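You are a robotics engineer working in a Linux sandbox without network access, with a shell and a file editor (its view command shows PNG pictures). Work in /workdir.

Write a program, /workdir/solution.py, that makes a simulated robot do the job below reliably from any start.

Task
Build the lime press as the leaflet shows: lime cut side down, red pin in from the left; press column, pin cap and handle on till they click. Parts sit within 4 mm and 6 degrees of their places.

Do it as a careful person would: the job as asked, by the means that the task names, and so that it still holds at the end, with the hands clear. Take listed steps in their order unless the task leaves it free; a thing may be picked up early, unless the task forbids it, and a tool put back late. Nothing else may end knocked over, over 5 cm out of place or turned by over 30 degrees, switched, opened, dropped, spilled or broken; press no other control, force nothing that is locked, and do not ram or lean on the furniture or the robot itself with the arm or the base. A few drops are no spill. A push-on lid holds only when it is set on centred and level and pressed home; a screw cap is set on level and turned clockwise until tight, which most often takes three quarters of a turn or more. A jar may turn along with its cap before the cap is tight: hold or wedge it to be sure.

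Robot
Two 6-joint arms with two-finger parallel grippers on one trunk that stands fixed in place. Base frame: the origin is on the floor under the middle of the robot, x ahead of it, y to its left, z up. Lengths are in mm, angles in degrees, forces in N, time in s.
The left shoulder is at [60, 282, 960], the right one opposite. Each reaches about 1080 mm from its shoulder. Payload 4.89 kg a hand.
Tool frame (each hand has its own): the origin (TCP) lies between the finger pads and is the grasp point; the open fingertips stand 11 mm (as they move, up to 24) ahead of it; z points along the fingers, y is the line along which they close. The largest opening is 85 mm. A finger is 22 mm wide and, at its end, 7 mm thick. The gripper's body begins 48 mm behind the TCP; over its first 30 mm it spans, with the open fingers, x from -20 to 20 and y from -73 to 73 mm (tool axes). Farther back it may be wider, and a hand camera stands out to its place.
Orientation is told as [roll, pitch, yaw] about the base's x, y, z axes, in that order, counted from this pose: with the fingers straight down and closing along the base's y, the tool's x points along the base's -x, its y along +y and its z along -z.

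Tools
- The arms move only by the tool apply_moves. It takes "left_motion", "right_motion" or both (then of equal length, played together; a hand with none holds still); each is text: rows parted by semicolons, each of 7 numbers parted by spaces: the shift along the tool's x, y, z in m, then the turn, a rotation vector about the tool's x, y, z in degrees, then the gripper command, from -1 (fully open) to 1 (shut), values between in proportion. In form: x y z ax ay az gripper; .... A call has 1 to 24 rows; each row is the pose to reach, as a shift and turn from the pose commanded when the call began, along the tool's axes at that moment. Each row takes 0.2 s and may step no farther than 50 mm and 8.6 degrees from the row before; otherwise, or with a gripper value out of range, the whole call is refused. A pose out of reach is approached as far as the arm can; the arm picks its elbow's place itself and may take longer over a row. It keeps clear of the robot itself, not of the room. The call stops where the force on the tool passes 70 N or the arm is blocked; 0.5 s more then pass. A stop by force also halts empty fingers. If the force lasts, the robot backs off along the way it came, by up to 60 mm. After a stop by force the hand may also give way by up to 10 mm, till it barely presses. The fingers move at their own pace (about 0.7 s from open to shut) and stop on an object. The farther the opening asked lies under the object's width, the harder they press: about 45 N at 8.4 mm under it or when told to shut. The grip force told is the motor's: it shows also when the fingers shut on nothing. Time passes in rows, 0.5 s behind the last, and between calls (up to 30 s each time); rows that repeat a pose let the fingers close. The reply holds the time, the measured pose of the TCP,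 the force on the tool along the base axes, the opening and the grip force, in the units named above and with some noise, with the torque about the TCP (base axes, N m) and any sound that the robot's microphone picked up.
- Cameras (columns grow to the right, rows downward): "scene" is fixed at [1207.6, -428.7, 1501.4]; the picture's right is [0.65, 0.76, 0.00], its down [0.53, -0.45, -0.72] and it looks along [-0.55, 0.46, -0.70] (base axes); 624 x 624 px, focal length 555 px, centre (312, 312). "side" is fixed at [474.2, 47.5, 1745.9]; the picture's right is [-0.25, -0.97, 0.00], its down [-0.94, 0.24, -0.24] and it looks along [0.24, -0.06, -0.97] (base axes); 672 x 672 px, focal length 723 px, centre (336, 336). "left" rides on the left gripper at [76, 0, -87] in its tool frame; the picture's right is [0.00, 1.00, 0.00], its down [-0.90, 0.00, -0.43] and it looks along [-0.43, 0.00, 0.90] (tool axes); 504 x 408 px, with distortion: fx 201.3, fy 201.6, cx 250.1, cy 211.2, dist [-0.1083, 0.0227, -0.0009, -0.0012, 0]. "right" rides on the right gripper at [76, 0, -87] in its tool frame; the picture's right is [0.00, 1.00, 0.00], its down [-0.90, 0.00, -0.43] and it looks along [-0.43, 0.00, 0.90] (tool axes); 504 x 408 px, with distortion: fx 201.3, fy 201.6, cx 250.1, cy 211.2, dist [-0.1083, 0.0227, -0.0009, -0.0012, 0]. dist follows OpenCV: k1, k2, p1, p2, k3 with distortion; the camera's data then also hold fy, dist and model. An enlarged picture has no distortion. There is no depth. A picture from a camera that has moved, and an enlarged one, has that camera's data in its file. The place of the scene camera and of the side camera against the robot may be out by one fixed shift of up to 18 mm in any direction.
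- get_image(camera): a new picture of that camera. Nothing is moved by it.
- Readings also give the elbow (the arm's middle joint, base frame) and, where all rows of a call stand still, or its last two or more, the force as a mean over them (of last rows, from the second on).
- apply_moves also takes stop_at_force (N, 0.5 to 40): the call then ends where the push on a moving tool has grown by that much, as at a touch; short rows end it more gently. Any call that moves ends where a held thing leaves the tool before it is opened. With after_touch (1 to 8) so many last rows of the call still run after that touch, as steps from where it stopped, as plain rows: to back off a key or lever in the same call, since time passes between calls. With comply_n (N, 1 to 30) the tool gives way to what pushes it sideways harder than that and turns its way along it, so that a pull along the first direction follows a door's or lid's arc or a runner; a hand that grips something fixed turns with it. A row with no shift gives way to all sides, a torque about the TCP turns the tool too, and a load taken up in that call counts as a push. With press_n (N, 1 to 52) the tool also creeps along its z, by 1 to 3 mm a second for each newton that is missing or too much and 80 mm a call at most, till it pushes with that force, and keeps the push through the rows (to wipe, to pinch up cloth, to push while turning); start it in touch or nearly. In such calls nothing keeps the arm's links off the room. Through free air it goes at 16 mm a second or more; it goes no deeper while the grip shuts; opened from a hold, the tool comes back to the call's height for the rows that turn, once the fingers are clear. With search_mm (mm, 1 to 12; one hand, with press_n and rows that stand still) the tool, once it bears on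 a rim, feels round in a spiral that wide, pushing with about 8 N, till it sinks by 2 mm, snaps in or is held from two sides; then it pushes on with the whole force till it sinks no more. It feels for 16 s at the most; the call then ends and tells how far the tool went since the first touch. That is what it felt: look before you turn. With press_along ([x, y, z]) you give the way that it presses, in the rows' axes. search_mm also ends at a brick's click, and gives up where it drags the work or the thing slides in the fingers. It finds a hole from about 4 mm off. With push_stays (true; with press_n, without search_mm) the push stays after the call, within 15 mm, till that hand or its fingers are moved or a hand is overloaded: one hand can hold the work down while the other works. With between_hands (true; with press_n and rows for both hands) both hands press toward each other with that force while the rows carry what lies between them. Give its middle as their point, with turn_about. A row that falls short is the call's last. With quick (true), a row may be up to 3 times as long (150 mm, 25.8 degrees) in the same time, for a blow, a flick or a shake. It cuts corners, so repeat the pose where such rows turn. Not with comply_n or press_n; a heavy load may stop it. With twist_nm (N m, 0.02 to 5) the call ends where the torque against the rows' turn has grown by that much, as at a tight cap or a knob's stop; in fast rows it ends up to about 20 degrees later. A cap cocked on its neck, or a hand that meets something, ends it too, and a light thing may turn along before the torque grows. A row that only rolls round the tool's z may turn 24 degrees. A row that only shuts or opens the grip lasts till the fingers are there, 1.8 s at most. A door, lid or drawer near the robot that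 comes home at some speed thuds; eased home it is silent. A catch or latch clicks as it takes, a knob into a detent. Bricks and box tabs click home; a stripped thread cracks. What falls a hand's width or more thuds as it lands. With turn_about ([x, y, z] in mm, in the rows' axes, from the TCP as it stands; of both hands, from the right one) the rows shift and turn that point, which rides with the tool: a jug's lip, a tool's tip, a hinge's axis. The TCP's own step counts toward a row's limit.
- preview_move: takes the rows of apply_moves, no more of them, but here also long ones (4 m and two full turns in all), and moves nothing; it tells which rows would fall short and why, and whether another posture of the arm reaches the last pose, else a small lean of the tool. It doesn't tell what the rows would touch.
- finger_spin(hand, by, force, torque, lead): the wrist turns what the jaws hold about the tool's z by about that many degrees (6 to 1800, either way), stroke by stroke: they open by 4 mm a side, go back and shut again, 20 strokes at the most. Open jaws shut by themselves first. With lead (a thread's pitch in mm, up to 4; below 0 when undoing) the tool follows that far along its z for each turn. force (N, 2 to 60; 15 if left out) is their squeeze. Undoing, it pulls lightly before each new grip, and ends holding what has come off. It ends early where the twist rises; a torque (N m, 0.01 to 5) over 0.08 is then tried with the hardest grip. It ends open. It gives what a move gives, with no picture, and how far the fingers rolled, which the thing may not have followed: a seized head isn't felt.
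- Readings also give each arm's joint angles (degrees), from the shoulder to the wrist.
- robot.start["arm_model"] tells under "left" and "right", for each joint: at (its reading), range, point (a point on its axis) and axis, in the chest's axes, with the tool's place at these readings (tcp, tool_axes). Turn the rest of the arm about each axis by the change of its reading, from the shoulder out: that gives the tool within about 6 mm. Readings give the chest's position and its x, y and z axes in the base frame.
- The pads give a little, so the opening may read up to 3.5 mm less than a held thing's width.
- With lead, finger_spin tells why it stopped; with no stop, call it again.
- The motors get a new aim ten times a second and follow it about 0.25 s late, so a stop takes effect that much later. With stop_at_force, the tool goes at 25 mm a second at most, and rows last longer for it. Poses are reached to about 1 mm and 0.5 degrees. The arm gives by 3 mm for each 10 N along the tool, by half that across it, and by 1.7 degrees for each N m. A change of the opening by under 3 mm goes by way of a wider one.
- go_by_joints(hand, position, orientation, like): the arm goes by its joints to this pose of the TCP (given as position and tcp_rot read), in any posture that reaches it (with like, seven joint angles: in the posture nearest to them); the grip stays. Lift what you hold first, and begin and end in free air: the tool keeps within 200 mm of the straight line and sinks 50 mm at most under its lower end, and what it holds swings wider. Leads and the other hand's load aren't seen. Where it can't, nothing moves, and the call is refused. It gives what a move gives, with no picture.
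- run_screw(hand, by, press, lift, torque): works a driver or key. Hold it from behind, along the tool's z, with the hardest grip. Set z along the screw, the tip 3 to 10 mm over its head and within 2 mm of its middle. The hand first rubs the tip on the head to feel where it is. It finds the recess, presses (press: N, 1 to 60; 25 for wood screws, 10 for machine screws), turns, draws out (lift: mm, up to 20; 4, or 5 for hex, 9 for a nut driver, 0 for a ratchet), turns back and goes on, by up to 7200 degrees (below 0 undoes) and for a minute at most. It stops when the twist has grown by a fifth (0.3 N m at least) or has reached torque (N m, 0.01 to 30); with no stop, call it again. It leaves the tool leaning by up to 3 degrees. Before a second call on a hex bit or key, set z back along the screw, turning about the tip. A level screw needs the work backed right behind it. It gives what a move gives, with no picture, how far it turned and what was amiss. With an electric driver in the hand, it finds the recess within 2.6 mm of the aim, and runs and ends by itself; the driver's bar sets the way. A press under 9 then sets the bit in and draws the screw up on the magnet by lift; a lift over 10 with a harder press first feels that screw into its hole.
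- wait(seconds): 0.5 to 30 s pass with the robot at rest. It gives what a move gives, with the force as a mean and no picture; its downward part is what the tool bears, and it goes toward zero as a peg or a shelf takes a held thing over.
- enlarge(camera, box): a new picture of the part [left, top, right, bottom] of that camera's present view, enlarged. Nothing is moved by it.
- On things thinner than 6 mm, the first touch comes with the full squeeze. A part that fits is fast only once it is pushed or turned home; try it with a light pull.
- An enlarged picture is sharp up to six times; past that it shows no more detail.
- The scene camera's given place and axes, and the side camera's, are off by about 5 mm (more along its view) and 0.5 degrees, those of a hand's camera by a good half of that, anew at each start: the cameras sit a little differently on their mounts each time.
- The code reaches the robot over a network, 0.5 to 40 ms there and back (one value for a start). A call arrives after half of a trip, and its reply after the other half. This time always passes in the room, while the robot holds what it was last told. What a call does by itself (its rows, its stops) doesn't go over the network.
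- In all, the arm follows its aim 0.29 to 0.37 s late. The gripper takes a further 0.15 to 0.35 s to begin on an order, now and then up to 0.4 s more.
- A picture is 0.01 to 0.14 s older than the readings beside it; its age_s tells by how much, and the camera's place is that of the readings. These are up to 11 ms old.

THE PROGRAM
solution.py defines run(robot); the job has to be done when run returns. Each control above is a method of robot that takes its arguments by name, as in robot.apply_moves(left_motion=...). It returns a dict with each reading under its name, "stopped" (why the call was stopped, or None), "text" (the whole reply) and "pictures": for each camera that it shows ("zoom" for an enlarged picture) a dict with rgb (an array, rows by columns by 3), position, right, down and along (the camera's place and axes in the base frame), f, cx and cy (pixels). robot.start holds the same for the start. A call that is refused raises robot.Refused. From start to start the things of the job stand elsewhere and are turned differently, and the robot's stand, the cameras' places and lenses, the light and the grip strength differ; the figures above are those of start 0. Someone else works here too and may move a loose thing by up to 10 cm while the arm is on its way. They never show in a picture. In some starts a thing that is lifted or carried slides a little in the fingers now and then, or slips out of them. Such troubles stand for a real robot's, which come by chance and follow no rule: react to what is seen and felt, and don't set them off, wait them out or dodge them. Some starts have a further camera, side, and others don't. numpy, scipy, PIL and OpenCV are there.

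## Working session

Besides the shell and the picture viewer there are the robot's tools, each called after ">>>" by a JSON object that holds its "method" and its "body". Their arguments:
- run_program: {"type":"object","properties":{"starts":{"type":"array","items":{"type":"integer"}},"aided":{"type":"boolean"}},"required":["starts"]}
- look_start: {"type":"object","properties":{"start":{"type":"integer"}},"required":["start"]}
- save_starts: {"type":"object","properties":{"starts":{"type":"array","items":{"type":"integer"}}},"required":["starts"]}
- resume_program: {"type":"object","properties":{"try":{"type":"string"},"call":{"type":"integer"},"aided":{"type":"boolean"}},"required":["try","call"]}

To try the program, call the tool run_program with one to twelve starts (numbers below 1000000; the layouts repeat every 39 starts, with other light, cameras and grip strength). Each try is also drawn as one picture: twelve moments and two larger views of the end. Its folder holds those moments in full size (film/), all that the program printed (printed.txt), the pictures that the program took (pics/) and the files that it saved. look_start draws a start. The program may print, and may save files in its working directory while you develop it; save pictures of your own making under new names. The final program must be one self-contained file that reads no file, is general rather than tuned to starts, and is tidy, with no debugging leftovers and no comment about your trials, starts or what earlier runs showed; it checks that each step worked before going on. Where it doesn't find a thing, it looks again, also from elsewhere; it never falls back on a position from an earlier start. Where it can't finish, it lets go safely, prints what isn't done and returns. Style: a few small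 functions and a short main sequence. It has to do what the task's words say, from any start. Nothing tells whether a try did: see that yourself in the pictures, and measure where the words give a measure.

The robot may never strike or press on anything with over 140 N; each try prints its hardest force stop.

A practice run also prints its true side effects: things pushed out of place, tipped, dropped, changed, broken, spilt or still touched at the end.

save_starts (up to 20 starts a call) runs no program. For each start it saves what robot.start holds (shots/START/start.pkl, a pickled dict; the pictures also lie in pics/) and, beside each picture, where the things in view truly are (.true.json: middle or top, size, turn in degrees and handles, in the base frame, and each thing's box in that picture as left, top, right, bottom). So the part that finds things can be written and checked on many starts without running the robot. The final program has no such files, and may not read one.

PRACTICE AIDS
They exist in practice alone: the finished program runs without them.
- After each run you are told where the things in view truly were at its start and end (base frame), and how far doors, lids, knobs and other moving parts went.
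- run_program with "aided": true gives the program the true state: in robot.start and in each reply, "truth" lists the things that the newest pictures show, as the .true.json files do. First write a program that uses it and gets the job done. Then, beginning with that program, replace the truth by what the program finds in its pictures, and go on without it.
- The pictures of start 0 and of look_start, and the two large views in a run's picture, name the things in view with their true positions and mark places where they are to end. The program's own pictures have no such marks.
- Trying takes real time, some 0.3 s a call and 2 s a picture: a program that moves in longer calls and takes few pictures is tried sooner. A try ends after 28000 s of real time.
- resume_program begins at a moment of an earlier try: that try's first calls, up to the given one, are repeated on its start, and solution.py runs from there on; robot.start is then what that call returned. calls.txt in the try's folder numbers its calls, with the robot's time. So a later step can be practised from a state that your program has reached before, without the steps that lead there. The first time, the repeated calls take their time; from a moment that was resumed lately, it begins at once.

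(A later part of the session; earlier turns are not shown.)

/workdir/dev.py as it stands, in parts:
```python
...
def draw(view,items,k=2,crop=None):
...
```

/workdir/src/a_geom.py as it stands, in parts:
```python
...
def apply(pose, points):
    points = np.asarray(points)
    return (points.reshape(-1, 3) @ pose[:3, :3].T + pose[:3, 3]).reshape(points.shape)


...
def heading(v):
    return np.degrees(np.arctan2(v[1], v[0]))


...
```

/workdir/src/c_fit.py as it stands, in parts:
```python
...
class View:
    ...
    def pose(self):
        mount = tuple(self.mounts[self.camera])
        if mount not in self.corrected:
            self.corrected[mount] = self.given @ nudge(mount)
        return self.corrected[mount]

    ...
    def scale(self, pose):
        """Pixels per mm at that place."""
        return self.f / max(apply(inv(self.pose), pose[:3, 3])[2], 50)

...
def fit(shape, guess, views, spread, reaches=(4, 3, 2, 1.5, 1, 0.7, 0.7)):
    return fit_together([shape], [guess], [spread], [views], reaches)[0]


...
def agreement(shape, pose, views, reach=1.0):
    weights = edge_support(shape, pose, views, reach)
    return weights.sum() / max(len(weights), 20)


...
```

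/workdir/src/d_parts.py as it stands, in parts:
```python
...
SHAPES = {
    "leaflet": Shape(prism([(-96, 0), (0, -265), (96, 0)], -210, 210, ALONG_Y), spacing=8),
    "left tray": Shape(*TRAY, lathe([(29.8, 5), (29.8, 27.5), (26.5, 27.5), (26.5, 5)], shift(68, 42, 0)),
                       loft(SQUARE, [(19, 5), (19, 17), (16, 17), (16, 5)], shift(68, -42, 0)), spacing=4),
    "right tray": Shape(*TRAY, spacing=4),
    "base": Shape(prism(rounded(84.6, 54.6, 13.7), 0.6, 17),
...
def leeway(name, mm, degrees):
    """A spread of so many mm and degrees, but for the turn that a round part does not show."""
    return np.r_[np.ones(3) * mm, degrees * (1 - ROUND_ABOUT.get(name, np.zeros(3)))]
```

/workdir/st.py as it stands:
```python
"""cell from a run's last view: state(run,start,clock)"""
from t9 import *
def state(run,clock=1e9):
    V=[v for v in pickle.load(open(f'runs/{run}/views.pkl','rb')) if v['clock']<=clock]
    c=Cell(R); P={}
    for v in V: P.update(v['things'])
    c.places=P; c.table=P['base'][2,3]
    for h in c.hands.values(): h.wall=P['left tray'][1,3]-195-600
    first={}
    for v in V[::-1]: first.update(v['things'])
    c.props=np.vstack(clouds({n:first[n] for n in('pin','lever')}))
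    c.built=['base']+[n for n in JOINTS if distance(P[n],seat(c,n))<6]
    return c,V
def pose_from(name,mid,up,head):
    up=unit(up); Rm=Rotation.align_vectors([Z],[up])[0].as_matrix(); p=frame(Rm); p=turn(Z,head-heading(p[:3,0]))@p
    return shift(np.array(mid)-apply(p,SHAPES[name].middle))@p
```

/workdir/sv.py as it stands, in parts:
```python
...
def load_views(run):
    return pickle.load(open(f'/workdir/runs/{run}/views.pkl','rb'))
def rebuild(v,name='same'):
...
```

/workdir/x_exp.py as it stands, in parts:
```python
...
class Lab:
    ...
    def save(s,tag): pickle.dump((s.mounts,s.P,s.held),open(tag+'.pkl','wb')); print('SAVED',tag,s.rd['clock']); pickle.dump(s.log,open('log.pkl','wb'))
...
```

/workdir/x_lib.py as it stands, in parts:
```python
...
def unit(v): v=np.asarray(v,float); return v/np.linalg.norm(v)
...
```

```bash
cd /workdir && for s in 523 527 542; do echo "=== $s"; sed -n '/INJ lever/,$p' runs/048_start$s/log.txt | grep "relay\|studied\|down\|Trouble\|INJ\|heard\|now\|DROP\|seen lever\|held\|feel\|plan lever (" | cut -c1-130; done
```

```text
=== 523
INJ lever t525 [804.  22. 924.] -> ([768.0, 23.0, 877.0], -88.0, 107)
Trouble: injected.
 532    ! heard: pop #303
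 532    ! DROP at [822.1, 53.2, 949.3] 3.2
 532    ! now press lever [789.0, -13.0, 796.0] yaw 51.0 tilt 146 was [786.0, -12.0, 797.0]
 532    ! stopped in row 8 (right hand): the held thing left the tool; the commanded pose is now the measured one #305
Trouble: the lever has slipped from the right hand.
 604 studied lever [728.8  47.9 752.5] up [ 0.  -0.2 -1. ] 0.24
 667 studied lever [780.7  24.2 864.5] up [0.1 0.1 1. ] 0.25
Stopped: the lever is nowhere to be seen. Not done: lever, pin, cap, handle
=== 527
INJ lever t847 [791. -71. 947.] -> ([802.0, -151.0, 752.0], 82.0, 91)
Trouble: injected.
 900 studied lever [ 802.4 -153.8  753.1] up [ 0.1 -0.9 -0.5] 0.34
 962 studied lever [ 802.5 -151.7  751.2] up [ 0.  -0.9 -0.5] 0.43
Trouble: no hand can take the lever as it lies.
1050 studied lever [ 802.4 -149.   753. ] up [-0.  -0.9 -0.4] 0.34
1113 studied lever [ 802.5 -151.1  750.7] up [ 0.  -0.8 -0.6] 0.38
Trouble: no hand can take the lever as it lies.
1201 studied lever [ 802.4 -148.8  753.5] up [-0.  -0.9 -0.4] 0.33
1264 studied lever [ 802.3 -151.4  750.9] up [ 0.  -0.8 -0.5] 0.39
Trouble: no hand can take the lever as it lies.
1353 studied lever [ 802.3 -154.7  751.8] up [ 0.  -0.9 -0.5] 0.42
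1415 studied lever [ 802.2 -154.4  753. ] up [-0.  -0.9 -0.5] 0.34
1438 relay lever right 172 w 10 lean 49 71 to [734.2  74.2 754.5] up [-0.9  0.1  0.3]
1458   seen lever [-1.2 -0.6  0.9  0.   0.2 -0.3] [0.41 0.38]
1458 relay lever right 144 w 10 lean 61 67 to [ 778.6 -477.5  749.9] up [-0.8  0.2  0.6]
1498    down r [-0.1 -1.3 -1.7  0.   0.1 -0.6] F [-0.3, -0.2, -0.3] gap 9.5   #659
1549 studied lever [ 746.3 -472.7  752.9] up [-0.1  0.   1. ] 0.44
1611 studied lever [ 746.1 -472.7  754.2] up [-0.1  0.   1. ] 0.4
1631 plan lever ('right', 3.6, 22)
1641   seen lever [ 0.8  0.9 -0.3  1.   0.1  0.1] [0.41 0.44]
1641 relay lever right 10 w 10 lean 12 20 to [ 842.5 -466.5  756.8] up [-0.  0.  1.]
1648   seen lever [-0.1 -0.8  0.6 -0.8  0.2 -0.1] [0.51 0.46]
1648 plan lever ('right', 6.5, 32)
1660   seen lever [ 0.3  1.1 -0.5  1.4 -0.1  0.2] [0.41 0.43]
1678   held lever [ 0.1  0.1  0.  -0.  -0.1 -0. ] [ 0.1  0.2 -0.  -0.1 -0.1 -0.1] [0.70 0.72]
1681    feel r [-0.7  0.6 20.5] F [-0.9, -0.3, 0.6] gap 11.7 stopped in row 7 (right hand): the force on the tool changed  #742
Trouble: the lever did not go home.
1708   held lever [-0. -0.  0. -0. -0. -0.] [ 0.2 -0.1  0.1 -0.5 -6.1 -0.2] [0.30 0.66]
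1714    feel r [-0.5  0.9 -0.3] F [-0.7, 0.6, 1.2] gap 11.7 stopped in row 18 (right hand): the force on the tool change  #760
1723   seen lever [ 0.2 -1.  -0.4  0.1 -0.4 -0.2] [0.38 0.19]
Trouble: the lever is not seen in its place.
=== 542
INJ lever t408 [ 756. -106.  946.] -> ([755.0, -170.0, 761.0], 70.0, 97)
Trouble: injected.
 460 studied lever [ 755.2 -169.5  760.2] up [ 0.1  0.4 -0.9] 0.46
 486 relay lever right 25 w 12 lean 15 5 to [ 842.6 -460.8  773.2] up [ 0.3  0.2 -0.9]
 506   seen lever [-0.2 -0.7 -0.2 -0.4 -0.2 -0.9] [0.48 0.44]
 506 relay lever right 25 w 12 lean 15 5 to [ 842.6 -460.8  773.2] up [ 0.3  0.2 -0.9]
 536    down r [-2.4  1.3  2.4  0.   0.3 -0.2] F [0.8, 1.2, -0.2] gap 12.0   #285
 587 studied lever [ 790.  -461.4  753.6] up [-0. -0. -1.] 0.39
 649 studied lever [ 789.9 -461.1  753.7] up [-0. -0. -1.] 0.33
 669 relay lever right 131 w 10 lean 61 71 to [ 737.6 -471.5  748. ] up [-0.7 -0.   0.7]
 685   seen lever [ 1.4 -1.  -0.7 -0.3  0.3  0.4] [0.35 0.48]
 685 relay lever right 132 w 10 lean 61 71 to [ 737.6 -471.5  748. ] up [-0.7 -0.   0.7]
 703    ! DROP at [722.1, -453.3, 779.7] 0.0
 703    ! stopped in row 4 (right hand): the held thing left the tool; the commanded pose is now the measured one #350
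Trouble: the lever has slipped from the right hand.
 762 studied lever [ 790.9 -456.8  751. ] up [ 0. -0. -1.] 0.35
 821 studied lever [ 791.2 -458.3  751.5] up [ 0. -0. -1.] 0.33
 841 relay lever right 151 w 12 lean 42 65 to [ 791.5 -303.3  753.3] up [-1.  -0.1  0.3]
 855   seen lever [ 2.  -0.5 -0.  -1.  -0.2 -0.3] [0.28 0.29]
 904 studied lever [ 791.4 -459.5  750. ] up [ 0. -0. -1.] 0.37
 963 studied lever [ 791.4 -458.9  751.2] up [ 0.  0. -1.] 0.31
 963 relay lever right 152 w 12 lean 43 65 to [ 791.5 -303.3  753.3] up [-1.  -0.1  0.3]
 990   seen lever [ 4.  -1.3  0.8  0.3 -0.4  0.2] [0.35 0.21]
1038 studied lever [ 791.4 -459.5  750. ] up [ 0.1 -0.  -1. ] 0.38
1100 studied lever [ 791.2 -458.8  751.4] up [ 0. -0. -1.] 0.3
1100 relay lever right 151 w 12 lean 43 65 to [ 791.5 -303.3  753.3] up [-1.  -0.1  0.3]
1126   seen lever [ 4.2 -1.   1.2 -0.2 -0.4  0.2] [0.32 0.22]
1175 studied lever [ 791.7 -459.5  749.9] up [ 0. -0. -1.] 0.38
1236 studied lever [ 791.4 -459.   751.3] up [ 0. -0. -1.] 0.3
1236 relay lever right 152 w 12 lean 43 65 to [ 791.5 -303.3  753.3] up [-1.  -0.1  0.3]
1260   seen lever [ 4.  -1.1  1.1 -0.1 -0.6  0.4] [0.35 0.23]
1308 studied lever [ 791.6 -459.4  750.5] up [ 0.  0. -1.] 0.36
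1372 studied lever [ 791.4 -458.8  751.3] up [ 0. -0. -1.] 0.31
1372 relay lever right 151 w 12 lean 43 65 to [ 791.5 -303.3  753.3] up [-1.  -0.1  0.3]
1398   seen lever [ 4.1 -1.2  1.  -0.3 -0.3 -0. ] [0.34 0.24]
1446 studied lever [ 791.5 -459.5  750.1] up [ 0.  0. -1.] 0.38
1506 studied lever [ 791.4 -458.9  751.2] up [ 0.  0. -1.] 0.32
1506 relay lever right 152 w 12 lean 43 65 to [ 791.5 -303.3  753.3] up [-1.  -0.1  0.3]
1533   seen lever [ 4.  -1.2  1.2  0.3 -0.6  0.3] [0.34 0.24]
Trouble: the lever could not be made out from close by.
1583 studied lever [ 791.5 -459.5  749.9] up [ 0.1 -0.  -1. ] 0.38
1645 studied lever [ 791.  -459.   750.6] up [ 0. -0. -1.] 0.32
1668 relay lever right 152 w 12 lean 44 65 to [ 791.5 -303.3  753.3] up [-1.  -0.1  0.3]
1683   seen lever [ 1.9 -0.   0.2  0.7  0.3 -0.3] [0.36 0.20]
1731 studied lever [ 791.5 -459.5  749.6] up [ 0.1 -0.  -1. ] 0.37
1792 studied lever [ 791.6 -458.7  751.3] up [ 0. -0. -1.] 0.33
1792 relay lever right 151 w 12 lean 43 65 to [ 791.5 -303.3  753.3] up [-1.  -0.1  0.3]
1816   seen lever [ 4.1 -1.3  0.8 -0.2 -0.1 -0.1] [0.34 0.22]
1865 studied lever [ 791.5 -459.5  749.7] up [ 0.1 -0.  -1. ] 0.38
1927 studied lever [ 791.2 -458.1  751.8] up [ 0. -0. -1.] 0.32
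1927 relay lever right 150 w 12 lean 42 65 to [ 791.5 -303.3  753.3] up [-1.  -0.1  0.3]
1954   seen lever [ 2.1 -0.3  0.1 -2.  -0.  -0.4] [0.30 0.30]
1954 relay lever right 151 w 12 lean 42 65 to [ 791.5 -303.3  753.3] up [-1.  -0.1  0.3]
1981    down r [ 0.1 -0.5 -1.1 -0.   0.1 -0.2] F [1.0, 0.1, -0.2] gap 12.0 stopped in row 9 (right hand): the force on the tool ch
2036 studied lever [ 672.  -237.5  764.4] up [0.2 0.1 1. ] 0.47
2060 plan lever ('right', 1.5, 3)
2074   seen lever [ 0.8 -0.3 -0.2  0.1  0.5 -0.1] [0.44 0.48]
2074 plan lever ('right', 1.5, 3)
2091   held lever [ 0.1  0.2 -0.  -0.   0.   0.1] [ 0.4  0.2  0.  -0.1  0.3  0. ] [0.47 0.51]
2101    feel r [ 0.2 -0.2 -0.6] F [1.0, 0.1, 0.0] gap 12.0 stopped in row 19 (right hand): the force on the tool change  #862
2111   seen lever [-0.5 -0.5  0.2 -0.4 -1.4 -0.4] [0.50 0.41]
2142   held pin [-0.   0.1 -0.  -0.   0.  -0. ] [ 0.   0.3  0.1 -0.  -5.9 -0. ] [0.52 0.59]
2145    feel l [-0.4 40.9 -0.1] F [0.3, 1.4, -0.3] gap 21.6 stopped in row 6 (left hand): the force on the tool changed   #889
Trouble: the pin did not go home.
```

```bash
cd /workdir && cat > /tmp/a.py <<'EOF'
from sv import *
from st import pose_from
def collect(run,t0,t1,mid,up,hd):
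    V=[v for v in load_views(run) if t0<v['clock']<=t1 and v['name']=='lever']
    views=[rebuild(v) for v in V]; p=pose_from('lever',mid,up,hd)
    p=fit(SHAPES['lever'],p,views,leeway('lever',3,8)); print(run,V[-1]['truth'].get('press lever'),apply(p,SHAPES['lever'].middle),p[2,:3],[round(float(agreement(SHAPES['lever'],p,[v])),2) for v in views])
    return views,p
if __name__=='__main__':
    a,p=collect('048_start542',1040,1127,(791.3,-459,751),(0,0.01,-1),heading(np.array([1,0.0])))
    ims=[]
    for v in [a[i] for i in(5,6,7,8,10,11)]:
        ims.append(np.hstack([np.array(draw(v,[],1)),np.array(draw(v,[(SHAPES['lever'],p)],1))]))
    W=np.vstack([np.hstack(ims[i:i+2]) for i in(0,2,4)]); Image.fromarray(W).save('v/a.png')
EOF
PYTHONPATH=.:$PYTHONPATH python3 /tmp/a.py
```

```text
048_start542 {'name': 'press lever', 'centre': [792.0, -458.0, 752.0], 'size': [42.0, 28.0, 134.0], 'yaw': 97.0, 'tilt': 92, 'foot_top_z': [736.0, 768.0]} [ 791.28 -458.5   750.96] [-0.01 -0.02 -1.  ] [0.16, 0.34, 0.25, 0.0, 0.0, 0.15, 0.17, 0.18, 0.22, 0.17, 0.1, 0.13]
```

View /workdir/v/a.png

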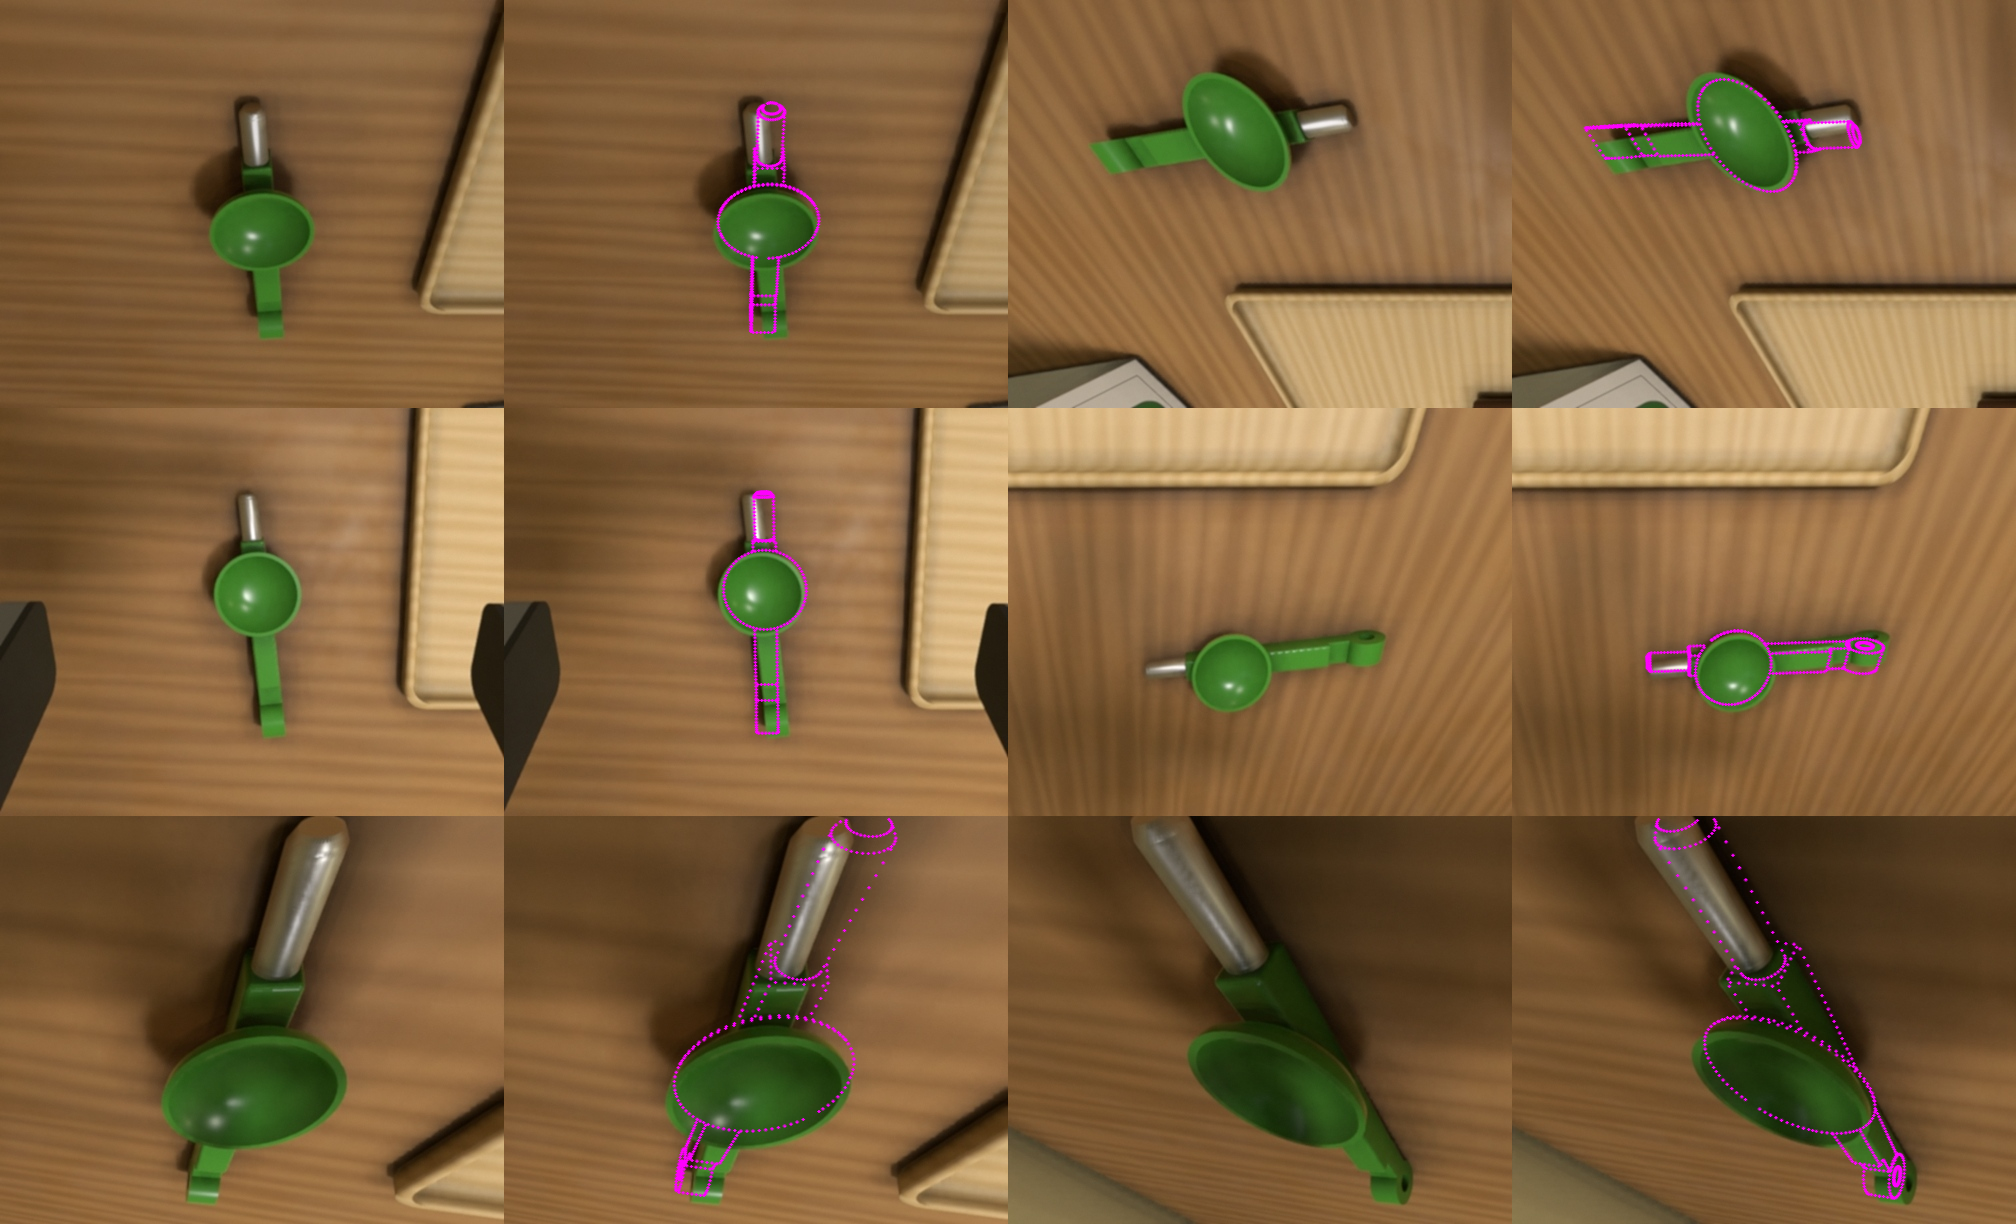

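```bash
cd /workdir && cp /tmp/a.py lv.py && cat > /tmp/a.py <<'EOF'
from lv import *
a,p=collect('048_start527',1300,1460,(802,-152,752),(0,-0.87,-0.5),-8)
b,q=collect('048_start542',1040,1127,(791.3,-459,751),(0,0.01,-1),7)
V=[v for v in load_views('048_start527') if 1715<v['clock']<1724]
ims=[]
best=sorted(a[10:],key=lambda v:-abs(unit(v.pose[:3,3]-p[:3,3])@p[:3,1])*v.scale(p)**.5*(agreement(SHAPES['lever'],p,[v])>.2))[:3]
for v,pp in [(v,p) for v in best]+[(b[10],q)]+[(rebuild(v),v['things']['lever']) for v in V]:
    ims.append(np.hstack([np.array(draw(v,[],1)),np.array(draw(v,[(SHAPES['lever'],pp)],1))]))
W=np.vstack([np.hstack(ims[i:i+2]) for i in(0,2,4)]); Image.fromarray(W).save('v/a.png')
EOF
PYTHONPATH=.:$PYTHONPATH python3 /tmp/a.py
```

```text
048_start527 {'name': 'press lever', 'centre': [802.0, -151.0, 752.0], 'size': [42.0, 28.0, 134.0], 'yaw': 82.0, 'tilt': 91, 'foot_top_z': [726.0, 778.0]} [ 802.35 -152.37  751.77] [ 0.01 -0.85 -0.53] [0.42, 0.38, 0.21, 0.46, 0.45, 0.41, 0.52, 0.36, 0.44, 0.49, 0.39, 0.33, 0.23, 0.42, 0.34, 0.45, 0.51, 0.31, 0.38, 0.47, 0.2, 0.37]
048_start542 {'name': 'press lever', 'centre': [792.0, -458.0, 752.0], 'size': [42.0, 28.0, 134.0], 'yaw': 97.0, 'tilt': 92, 'foot_top_z': [736.0, 768.0]} [ 791.4  -458.65  751.64] [ 0.01  0.01 -1.  ] [0.3, 0.27, 0.24, 0.0, 0.0, 0.24, 0.3, 0.33, 0.33, 0.38, 0.2, 0.23]
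```

View /workdir/v/a.png

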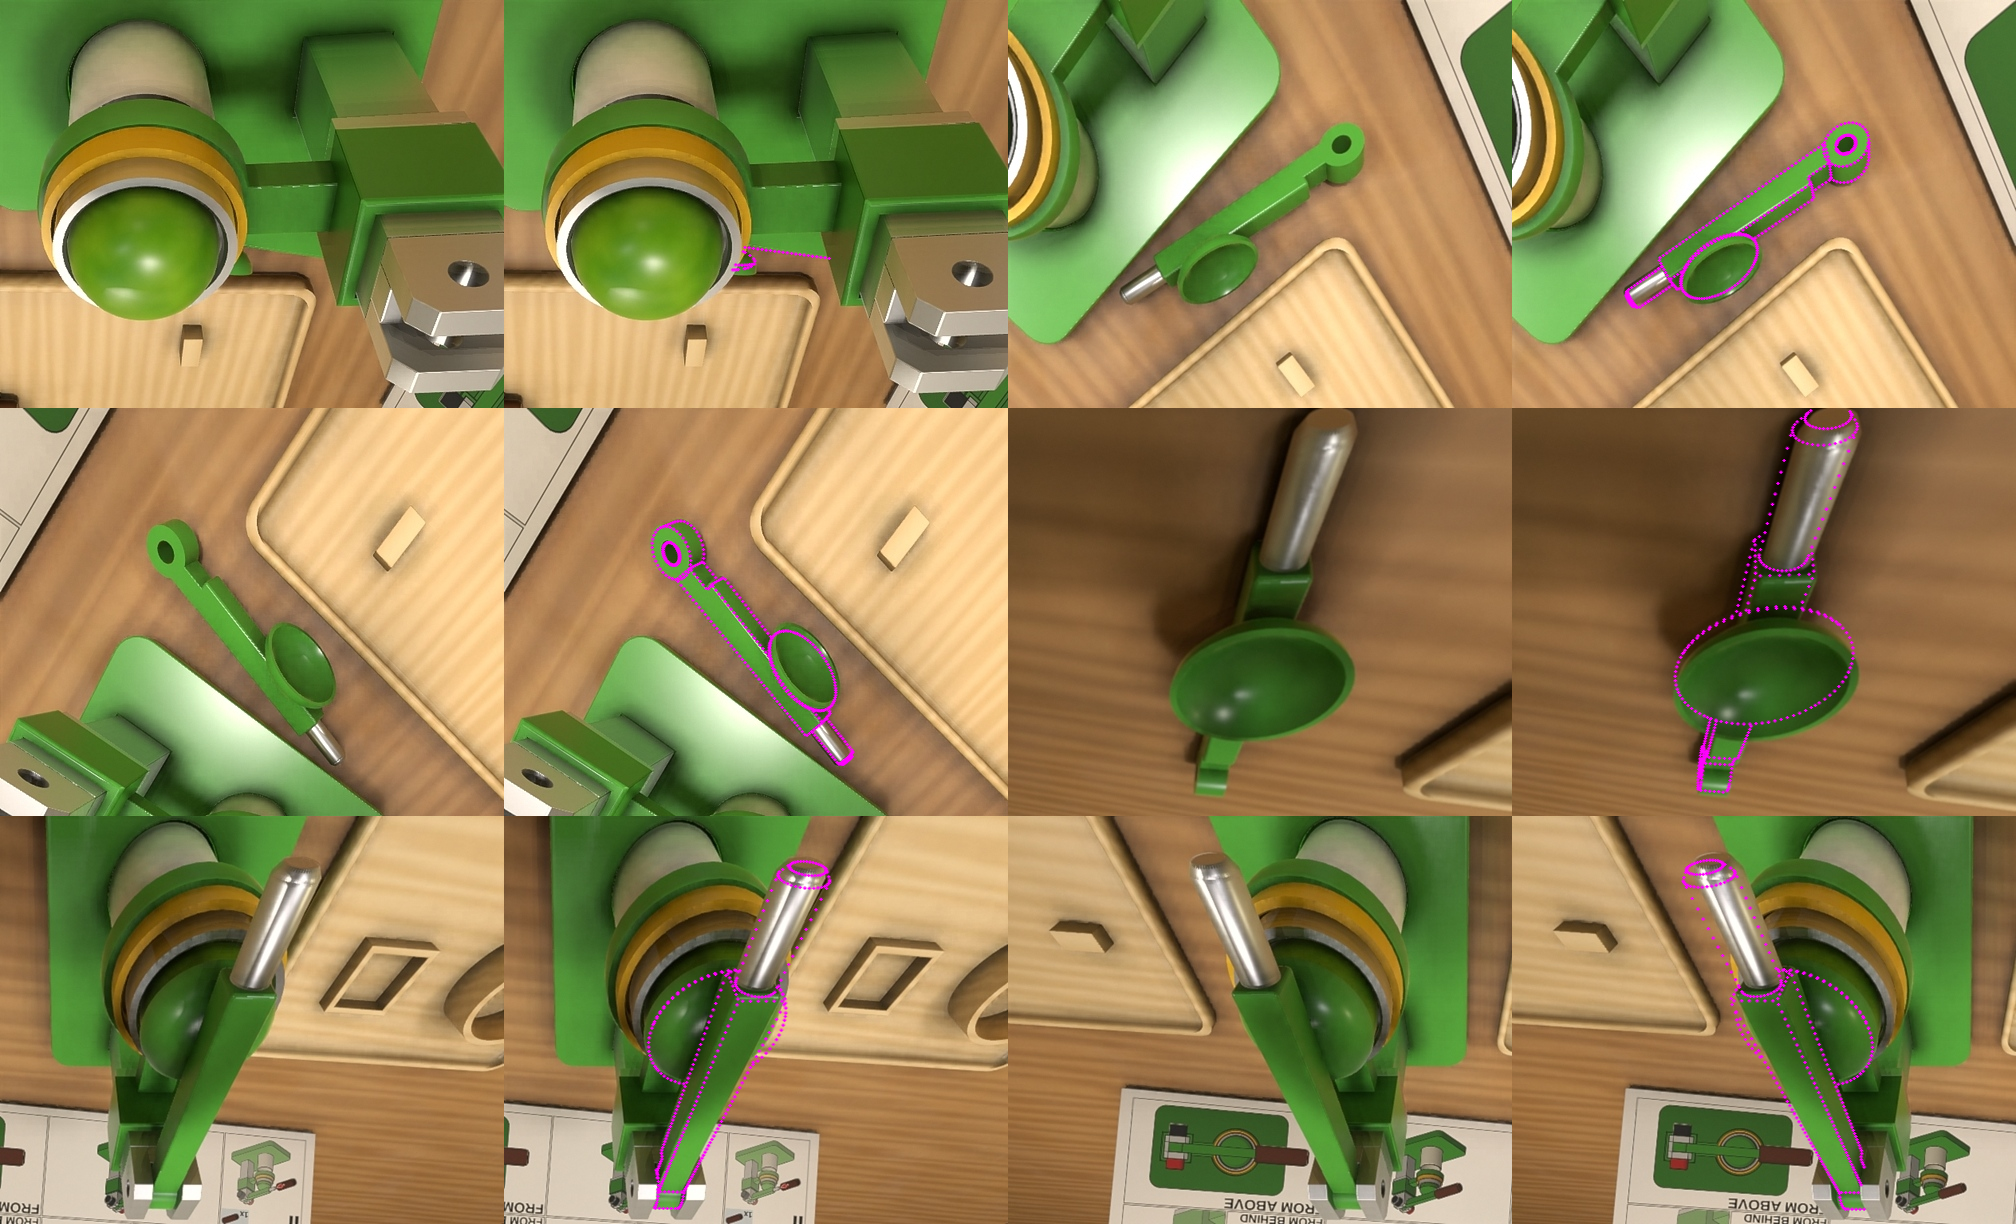

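```bash
cd /workdir && ls && wc -l src/*.py && cat src/d_parts.py
```

```text
ba38.pkl
dev.py
e1.py
e10.py
e11.py
e12.py
e13.py
e14.py
e16.py
e17.py
e2.py
e3.py
e4.py
e5.py
e6.py
e6a.py
e7.py
e8.py
e9.py
ed.py
fs.py
ft.py
fv.py
gaps.py
hv.py
jv.py
lint.py
lv.py
m1.py
m2.py
m3.py
m4.py
m5.py
m6.py
mk.py
mk.sh
mock.py
mont.py
mounts0.pkl
old
pics
pm.py
rg.py
rp.py
runs
s38.pkl
shots
solution.py
src
st.py
start0
sv.py
t1.py
t10.py
t11.py
t12.py
t13.py
t2.py
t3.py
t4.py
t5.py
t6.py
t7.py
t8.py
t9.py
ta.py
tf.py
tr.py
tv.py
v
x_aid.py
x_drop.py
x_exp.py
x_front.py
x_lib.py
x_log.py
   82 src/a_geom.py
  102 src/b_shape.py
  208 src/c_fit.py
  131 src/d_parts.py
  225 src/e_arm.py
  200 src/f_find.py
  130 src/g_cell.py
  291 src/h_plan.py
  243 src/i_look.py
  400 src/j_steps.py
 2012 total

# ---------------------------------------------------------------- the parts
# Each part's axes are those of the built press: x from the handle to the column, y to the left, z up.

CHEEK = [(-14.9, -118), (-14.9, -139.6), (-9.9, -144.6), (9.9, -144.6), (14.9, -139.6), (14.9, -118)]
BAR = [(-99.4, 6.3), (-99.4, -6.7), (-7.3, -6.7), (-9.6, 2.8), (-20.7, 2.8), (-20.7, 6.3)]
TRAY = [loft(rounded(130, 100, 12), [(1, 0), (1, 15)]), loft(rounded(124, 94, 7), [(1, 15), (1, 5), (0, 5)])]
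SHAPES = {
    "leaflet": Shape(prism([(-96, 0), (0, -265), (96, 0)], -210, 210, ALONG_Y), spacing=8),
    "left tray": Shape(*TRAY, lathe([(29.8, 5), (29.8, 27.5), (26.5, 27.5), (26.5, 5)], shift(68, 42, 0)),
                       loft(SQUARE, [(19, 5), (19, 17), (16, 17), (16, 5)], shift(68, -42, 0)), spacing=4),
    "right tray": Shape(*TRAY, spacing=4),
    "base": Shape(prism(rounded(84.6, 54.6, 13.7), 0.6, 17),
                  loft(SQUARE, [(15.65, 17), (15.65, 14.5)], shift(54.8, 0, 0)),
                  lathe([(26, 17), (26, 14.5)], shift(-20, 0, 0)), spacing=3),
    "column": Shape(box((-14.9, 14.9), (-14.9, 14.9), (0.2, 118)), box((-18.7, 18.7), (-18.7, 18.7), (69.6, 74.9)),
                    prism(CHEEK, 6.5, 14.9, ALONG_Y), prism(CHEEK, -14.9, -6.5, ALONG_Y),
                    box((9.7, 14.9), (-6.5, 6.5), (118, 128.4)), box((-14.9, -9.7), (-6.5, 6.5), (118, 128.4)),
                    lathe([(4.4, -14.9), (4.4, 14.9)], shift(0, 0, 133) @ ALONG_Y)),
    "beaker": Shape(lathe([(0, 0.3), (24.8, 0.3), (24.4, 51.7), (22.3, 51.7), (22.3, 2.7), (0, 2.7)])),
    "bracket": Shape(loft(SQUARE, [(15.45, 0), (19.3, 0), (19.3, 33.3), (15.45, 33.3), (15.45, 0)]),
                     lathe([(26.2, 0), (31.8, 0), (31.8, 11.1), (26.2, 11.1), (26.2, 0)], shift(-75, 0, 0)),
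                     box((-45, -19.3), (-8.7, 8.7), (0, 11.6))),
    "funnel": Shape(lathe([(0, 0), (6, 0), (25.6, 11.7), (25.6, 21.7), (29.45, 21.7), (29.45, 31.6), (26.65, 31.6),
                           (26.65, 24.2), (22, 24.2), (22, 11.5), (3, 1)])),
    "strainer": Shape(lathe([(0, 5.7), (21.85, 5.7), (21.85, 1.2), (22.85, 0.2), (25.4, 0.2), (25.4, 15.9),
                             (22.85, 15.9), (21.85, 14.9), (21.85, 10.4), (0, 10.4)])),
    "lime": Shape(lathe([(0, 0)] + dome(21.1, 24.4))),
    "lever": Shape(lathe([(4.3, -5.8), (10, -5.8), (10, 5.8), (4.3, 5.8), (4.3, -5.8)], ALONG_Y),
                   prism(BAR, -5.8, 5.8, ALONG_Y), lathe(dome(21, 5.1, -90), shift(-75.4, 0, -12.6)),
                   lathe([(0, -123.3), (3.5, -123.3), (5, -121.8), (5, -99.4)], ALONG_X)),
    "pin": Shape(lathe([(0, -41.5), (2.2, -41.5), (4, -39.7), (4, 0), (10.9, 0), (10.9, 13.1), (0, 13.1)], ALONG_Y)),
    "cap": Shape(lathe([(0, -15.9), (9.9, -15.9), (10.9, -14.9), (10.9, 0), (5.3, 0), (4, -2), (4, -9), (0, -9)],
                       ALONG_Y)),
    "handle": Shape(lathe([(0, -69), (9.9, -69), (11.85, -67.1), (11.85, -1.9), (9.9, 0), (6.4, 0), (5, -2), (5, -20),
                           (0, -20)], ALONG_X)),
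}
TELLTALES = {  # edges that tell one end from the other, and how well a true one shows at the least
    "strainer": (Shape(*SHAPES["strainer"].grids, *[lathe([(r, 10.5), (r, 10.7)]) for r in range(5, 18, 3)]), 0.1),
    "beaker": (SHAPES["beaker"], 0.1),
    "column": (SHAPES["column"], 0.3),
    "cap": (SHAPES["cap"], 0.2),
    "handle": (SHAPES["handle"], 0.3),
}


class Grip(NamedTuple):
    tip: tuple  # where the fingertips go, in the part's axes
    width: float
    yaws: tuple
    leans: range = range(-40, 41, 10)


class Joint(NamedTuple):
    parent: str
    place: tuple  # in the parent's axes
    way: np.ndarray  # that the part goes in
    stroke: float  # from how far off it has to come straight
    force: float = 8  # the hardest push
    fall: float = 0  # how far over its place the fingers have to leave it


GRIPS = {
    "column": Grip((0, 0, 88), 30, (0, 90, 180, 270)),
    "beaker": Grip((0, 0, 25), 49, (0,)),
    "bracket": Grip((0, 0, 13.5), 39, (0, 90, 180, 270), range(-60, 61, 10)),
    "funnel": Grip((0, 0, 23), 59, (0,), range(-70, 71, 10)),
    "strainer": Grip((0, 0, 8.5), 51, (0,)),
    "lime": Grip((0, 0, 2), 42, (0,)),
    "lever": Grip((-32, 0, -5), 12, (0, 180)),
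    "pin": Grip((0, 16.9, -9.4), 22, (-90,), range(28, 29)),
    "cap": Grip((0, -17.7, -9.4), 22, (90,), range(28, 29)),
    "handle": Grip((-35, 0, -6), 24, (0, 180)),
}
PINCHES = {  # lines across which a part can be taken however it lies: their direction, the width, and their middles
    "column": [(across, 30, [(0, 0, 20), (0, 0, 50), (0, 0, 92), (0, 0, 128)]) for across in (X, Y)],
    "beaker": [(Y, 49, [(0, 0, 14), (0, 0, 26), (0, 0, 44)]), (Y, 5, [(0, 22, 47)]), (Z, 52, [(0, 15, 26)])],
    "bracket": [(X, 39, [(0, 0, 25), (0, 19, 12), (0, -19, 12)]), (Y, 39, [(0, 0, 10), (0, 0, 23), (15, 0, 16)]),
                (Y, 64, [(-75, 0, 0), (-75, 0, 11)]), (Z, 33, [(0, 15, 16.6), (0, -15, 16.6), (15, 0, 16.6)]),
                (Z, 11, [(-75, 28, 5.5), (-75, -28, 5.5), (-103, 0, 5.5)]), (X, 8, [(-103, 0, 3), (-103, 0, 8)])],
    "funnel": [(Y, 59, [(0, 0, 20), (0, 0, 29)]), (Y, 51, [(0, 0, 8)]), (Y, 5, [(0, 26.8, 32)])],
    "strainer": [(Y, 51, [(0, 0, 0), (0, 0, 8), (0, 0, 16)]), (Y, 6, [(0, 22.2, -2), (0, 22.2, 18)]),
                 (Z, 16, [(0, 20, 8)])],
    "lime": [(Y, 42, [(0, 0, 2), (0, 0, 7)]), (Y, 40, [(0, 0, 13)]), (Z, 24, [(0, 0, 12)])],
    "lever": [(Y, 12, [(-32, 0, 0), (-32, 0, -8), (0, 0, 0)]), (Z, 13, [(-38, 0, 0)]), (Y, 42, [(-75.4, 0, -12)]),
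              *[((0, *across), 10, [(-113, 0, 0)]) for across in circle(16)[:8]]],
    "pin": [(X, 22, [(0, 6.5, 0)]), (X, 8, [(0, -15, 0), (0, -30, 0)])],
    "cap": [(X, 22, [(0, -16, 0), (0, -8, 0), (0, 0, 0)]), (Y, 16, [(0, -8, 0)])],
    "handle": [(Y, 24, [(-12, 0, 0), (-35, 0, 0), (-58, 0, 0)]), (X, 69, [(-34.5, 0, 0)])],
}
PUSHES = {  # from where the fingertips push on a part that is in
    "column": Grip((0, 0, 156), 14, (0, 90, 180, 270)),
    "pin": Grip((0, 44, -10.3), 0, (-90,), range(28, 29)),
}
WRENCHES = {  # turn the base this way or that: one open finger in its socket, the other beside its flank
    sense: Grip((24, 34.4 * sense, 7.5), 85, (42 * sense, 42 * sense + 180), range(1)) for sense in (1, -1)}
HOOK = Grip((-12, 0, 13), 0, (0,), range(20, 51, 5))  # draws it: shut fingers pressed into its round hollow
SOFT_GAPS = {"lime": 37.5}
SAGS = {"column": 22, "beaker": 14}  # the room that a tall part needs under it, should it slide down in the fingers
JOINTS = {  # in the leaflet's order
    "column": Joint("base", (55, 0, 6), -Z, 14, force=26),
    "beaker": Joint("base", (-20, 0, 12.5), -Z, 8),
    "bracket": Joint("column", (0, 0, 75.3), -Z, 73),
    "funnel": Joint("bracket", (-75, 0, -9.5), -Z, 16, force=4),
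    "strainer": Joint("funnel", (0, 0, 24.5), -Z, 10, force=4),
    "lime": Joint("strainer", (0, 0, 10.4), -Z, 10, force=4, fall=3.5),
    "lever": Joint("column", (0, 0, 133), -Z, 25, force=6),
    "pin": Joint("column", (0, 15, 133), -Y, 45, force=6),
    "cap": Joint("column", (0, -15, 133), Y, 15, force=26),
    "handle": Joint("lever", (-100, 0, 0), X, 27),
}
IN_TRAYS = ("lever", "pin", "cap", "handle")
CLICKING = ("column", "cap", "handle")
ROUND_ABOUT = {"beaker": Z, "funnel": Z, "strainer": Z, "lime": Z, "pin": Y, "cap": Y, "handle": X}


@functools.cache
def twins(name):
    """The turns that leave the part as it is."""
    if name in ROUND_ABOUT:
        return [turn(ROUND_ABOUT[name], a) for a in range(0, 360, 15)]
    return [np.eye(4), turn(Z, 180)] if name == "column" else [np.eye(4)]


def nearest_twin(name, pose, other):
    return min((pose @ twin for twin in twins(name)), key=lambda option: norm(difference(option, other)))


def leeway(name, mm, degrees):
    """A spread of so many mm and degrees, but for the turn that a round part does not show."""
    return np.r_[np.ones(3) * mm, degrees * (1 - ROUND_ABOUT.get(name, np.zeros(3)))]
```

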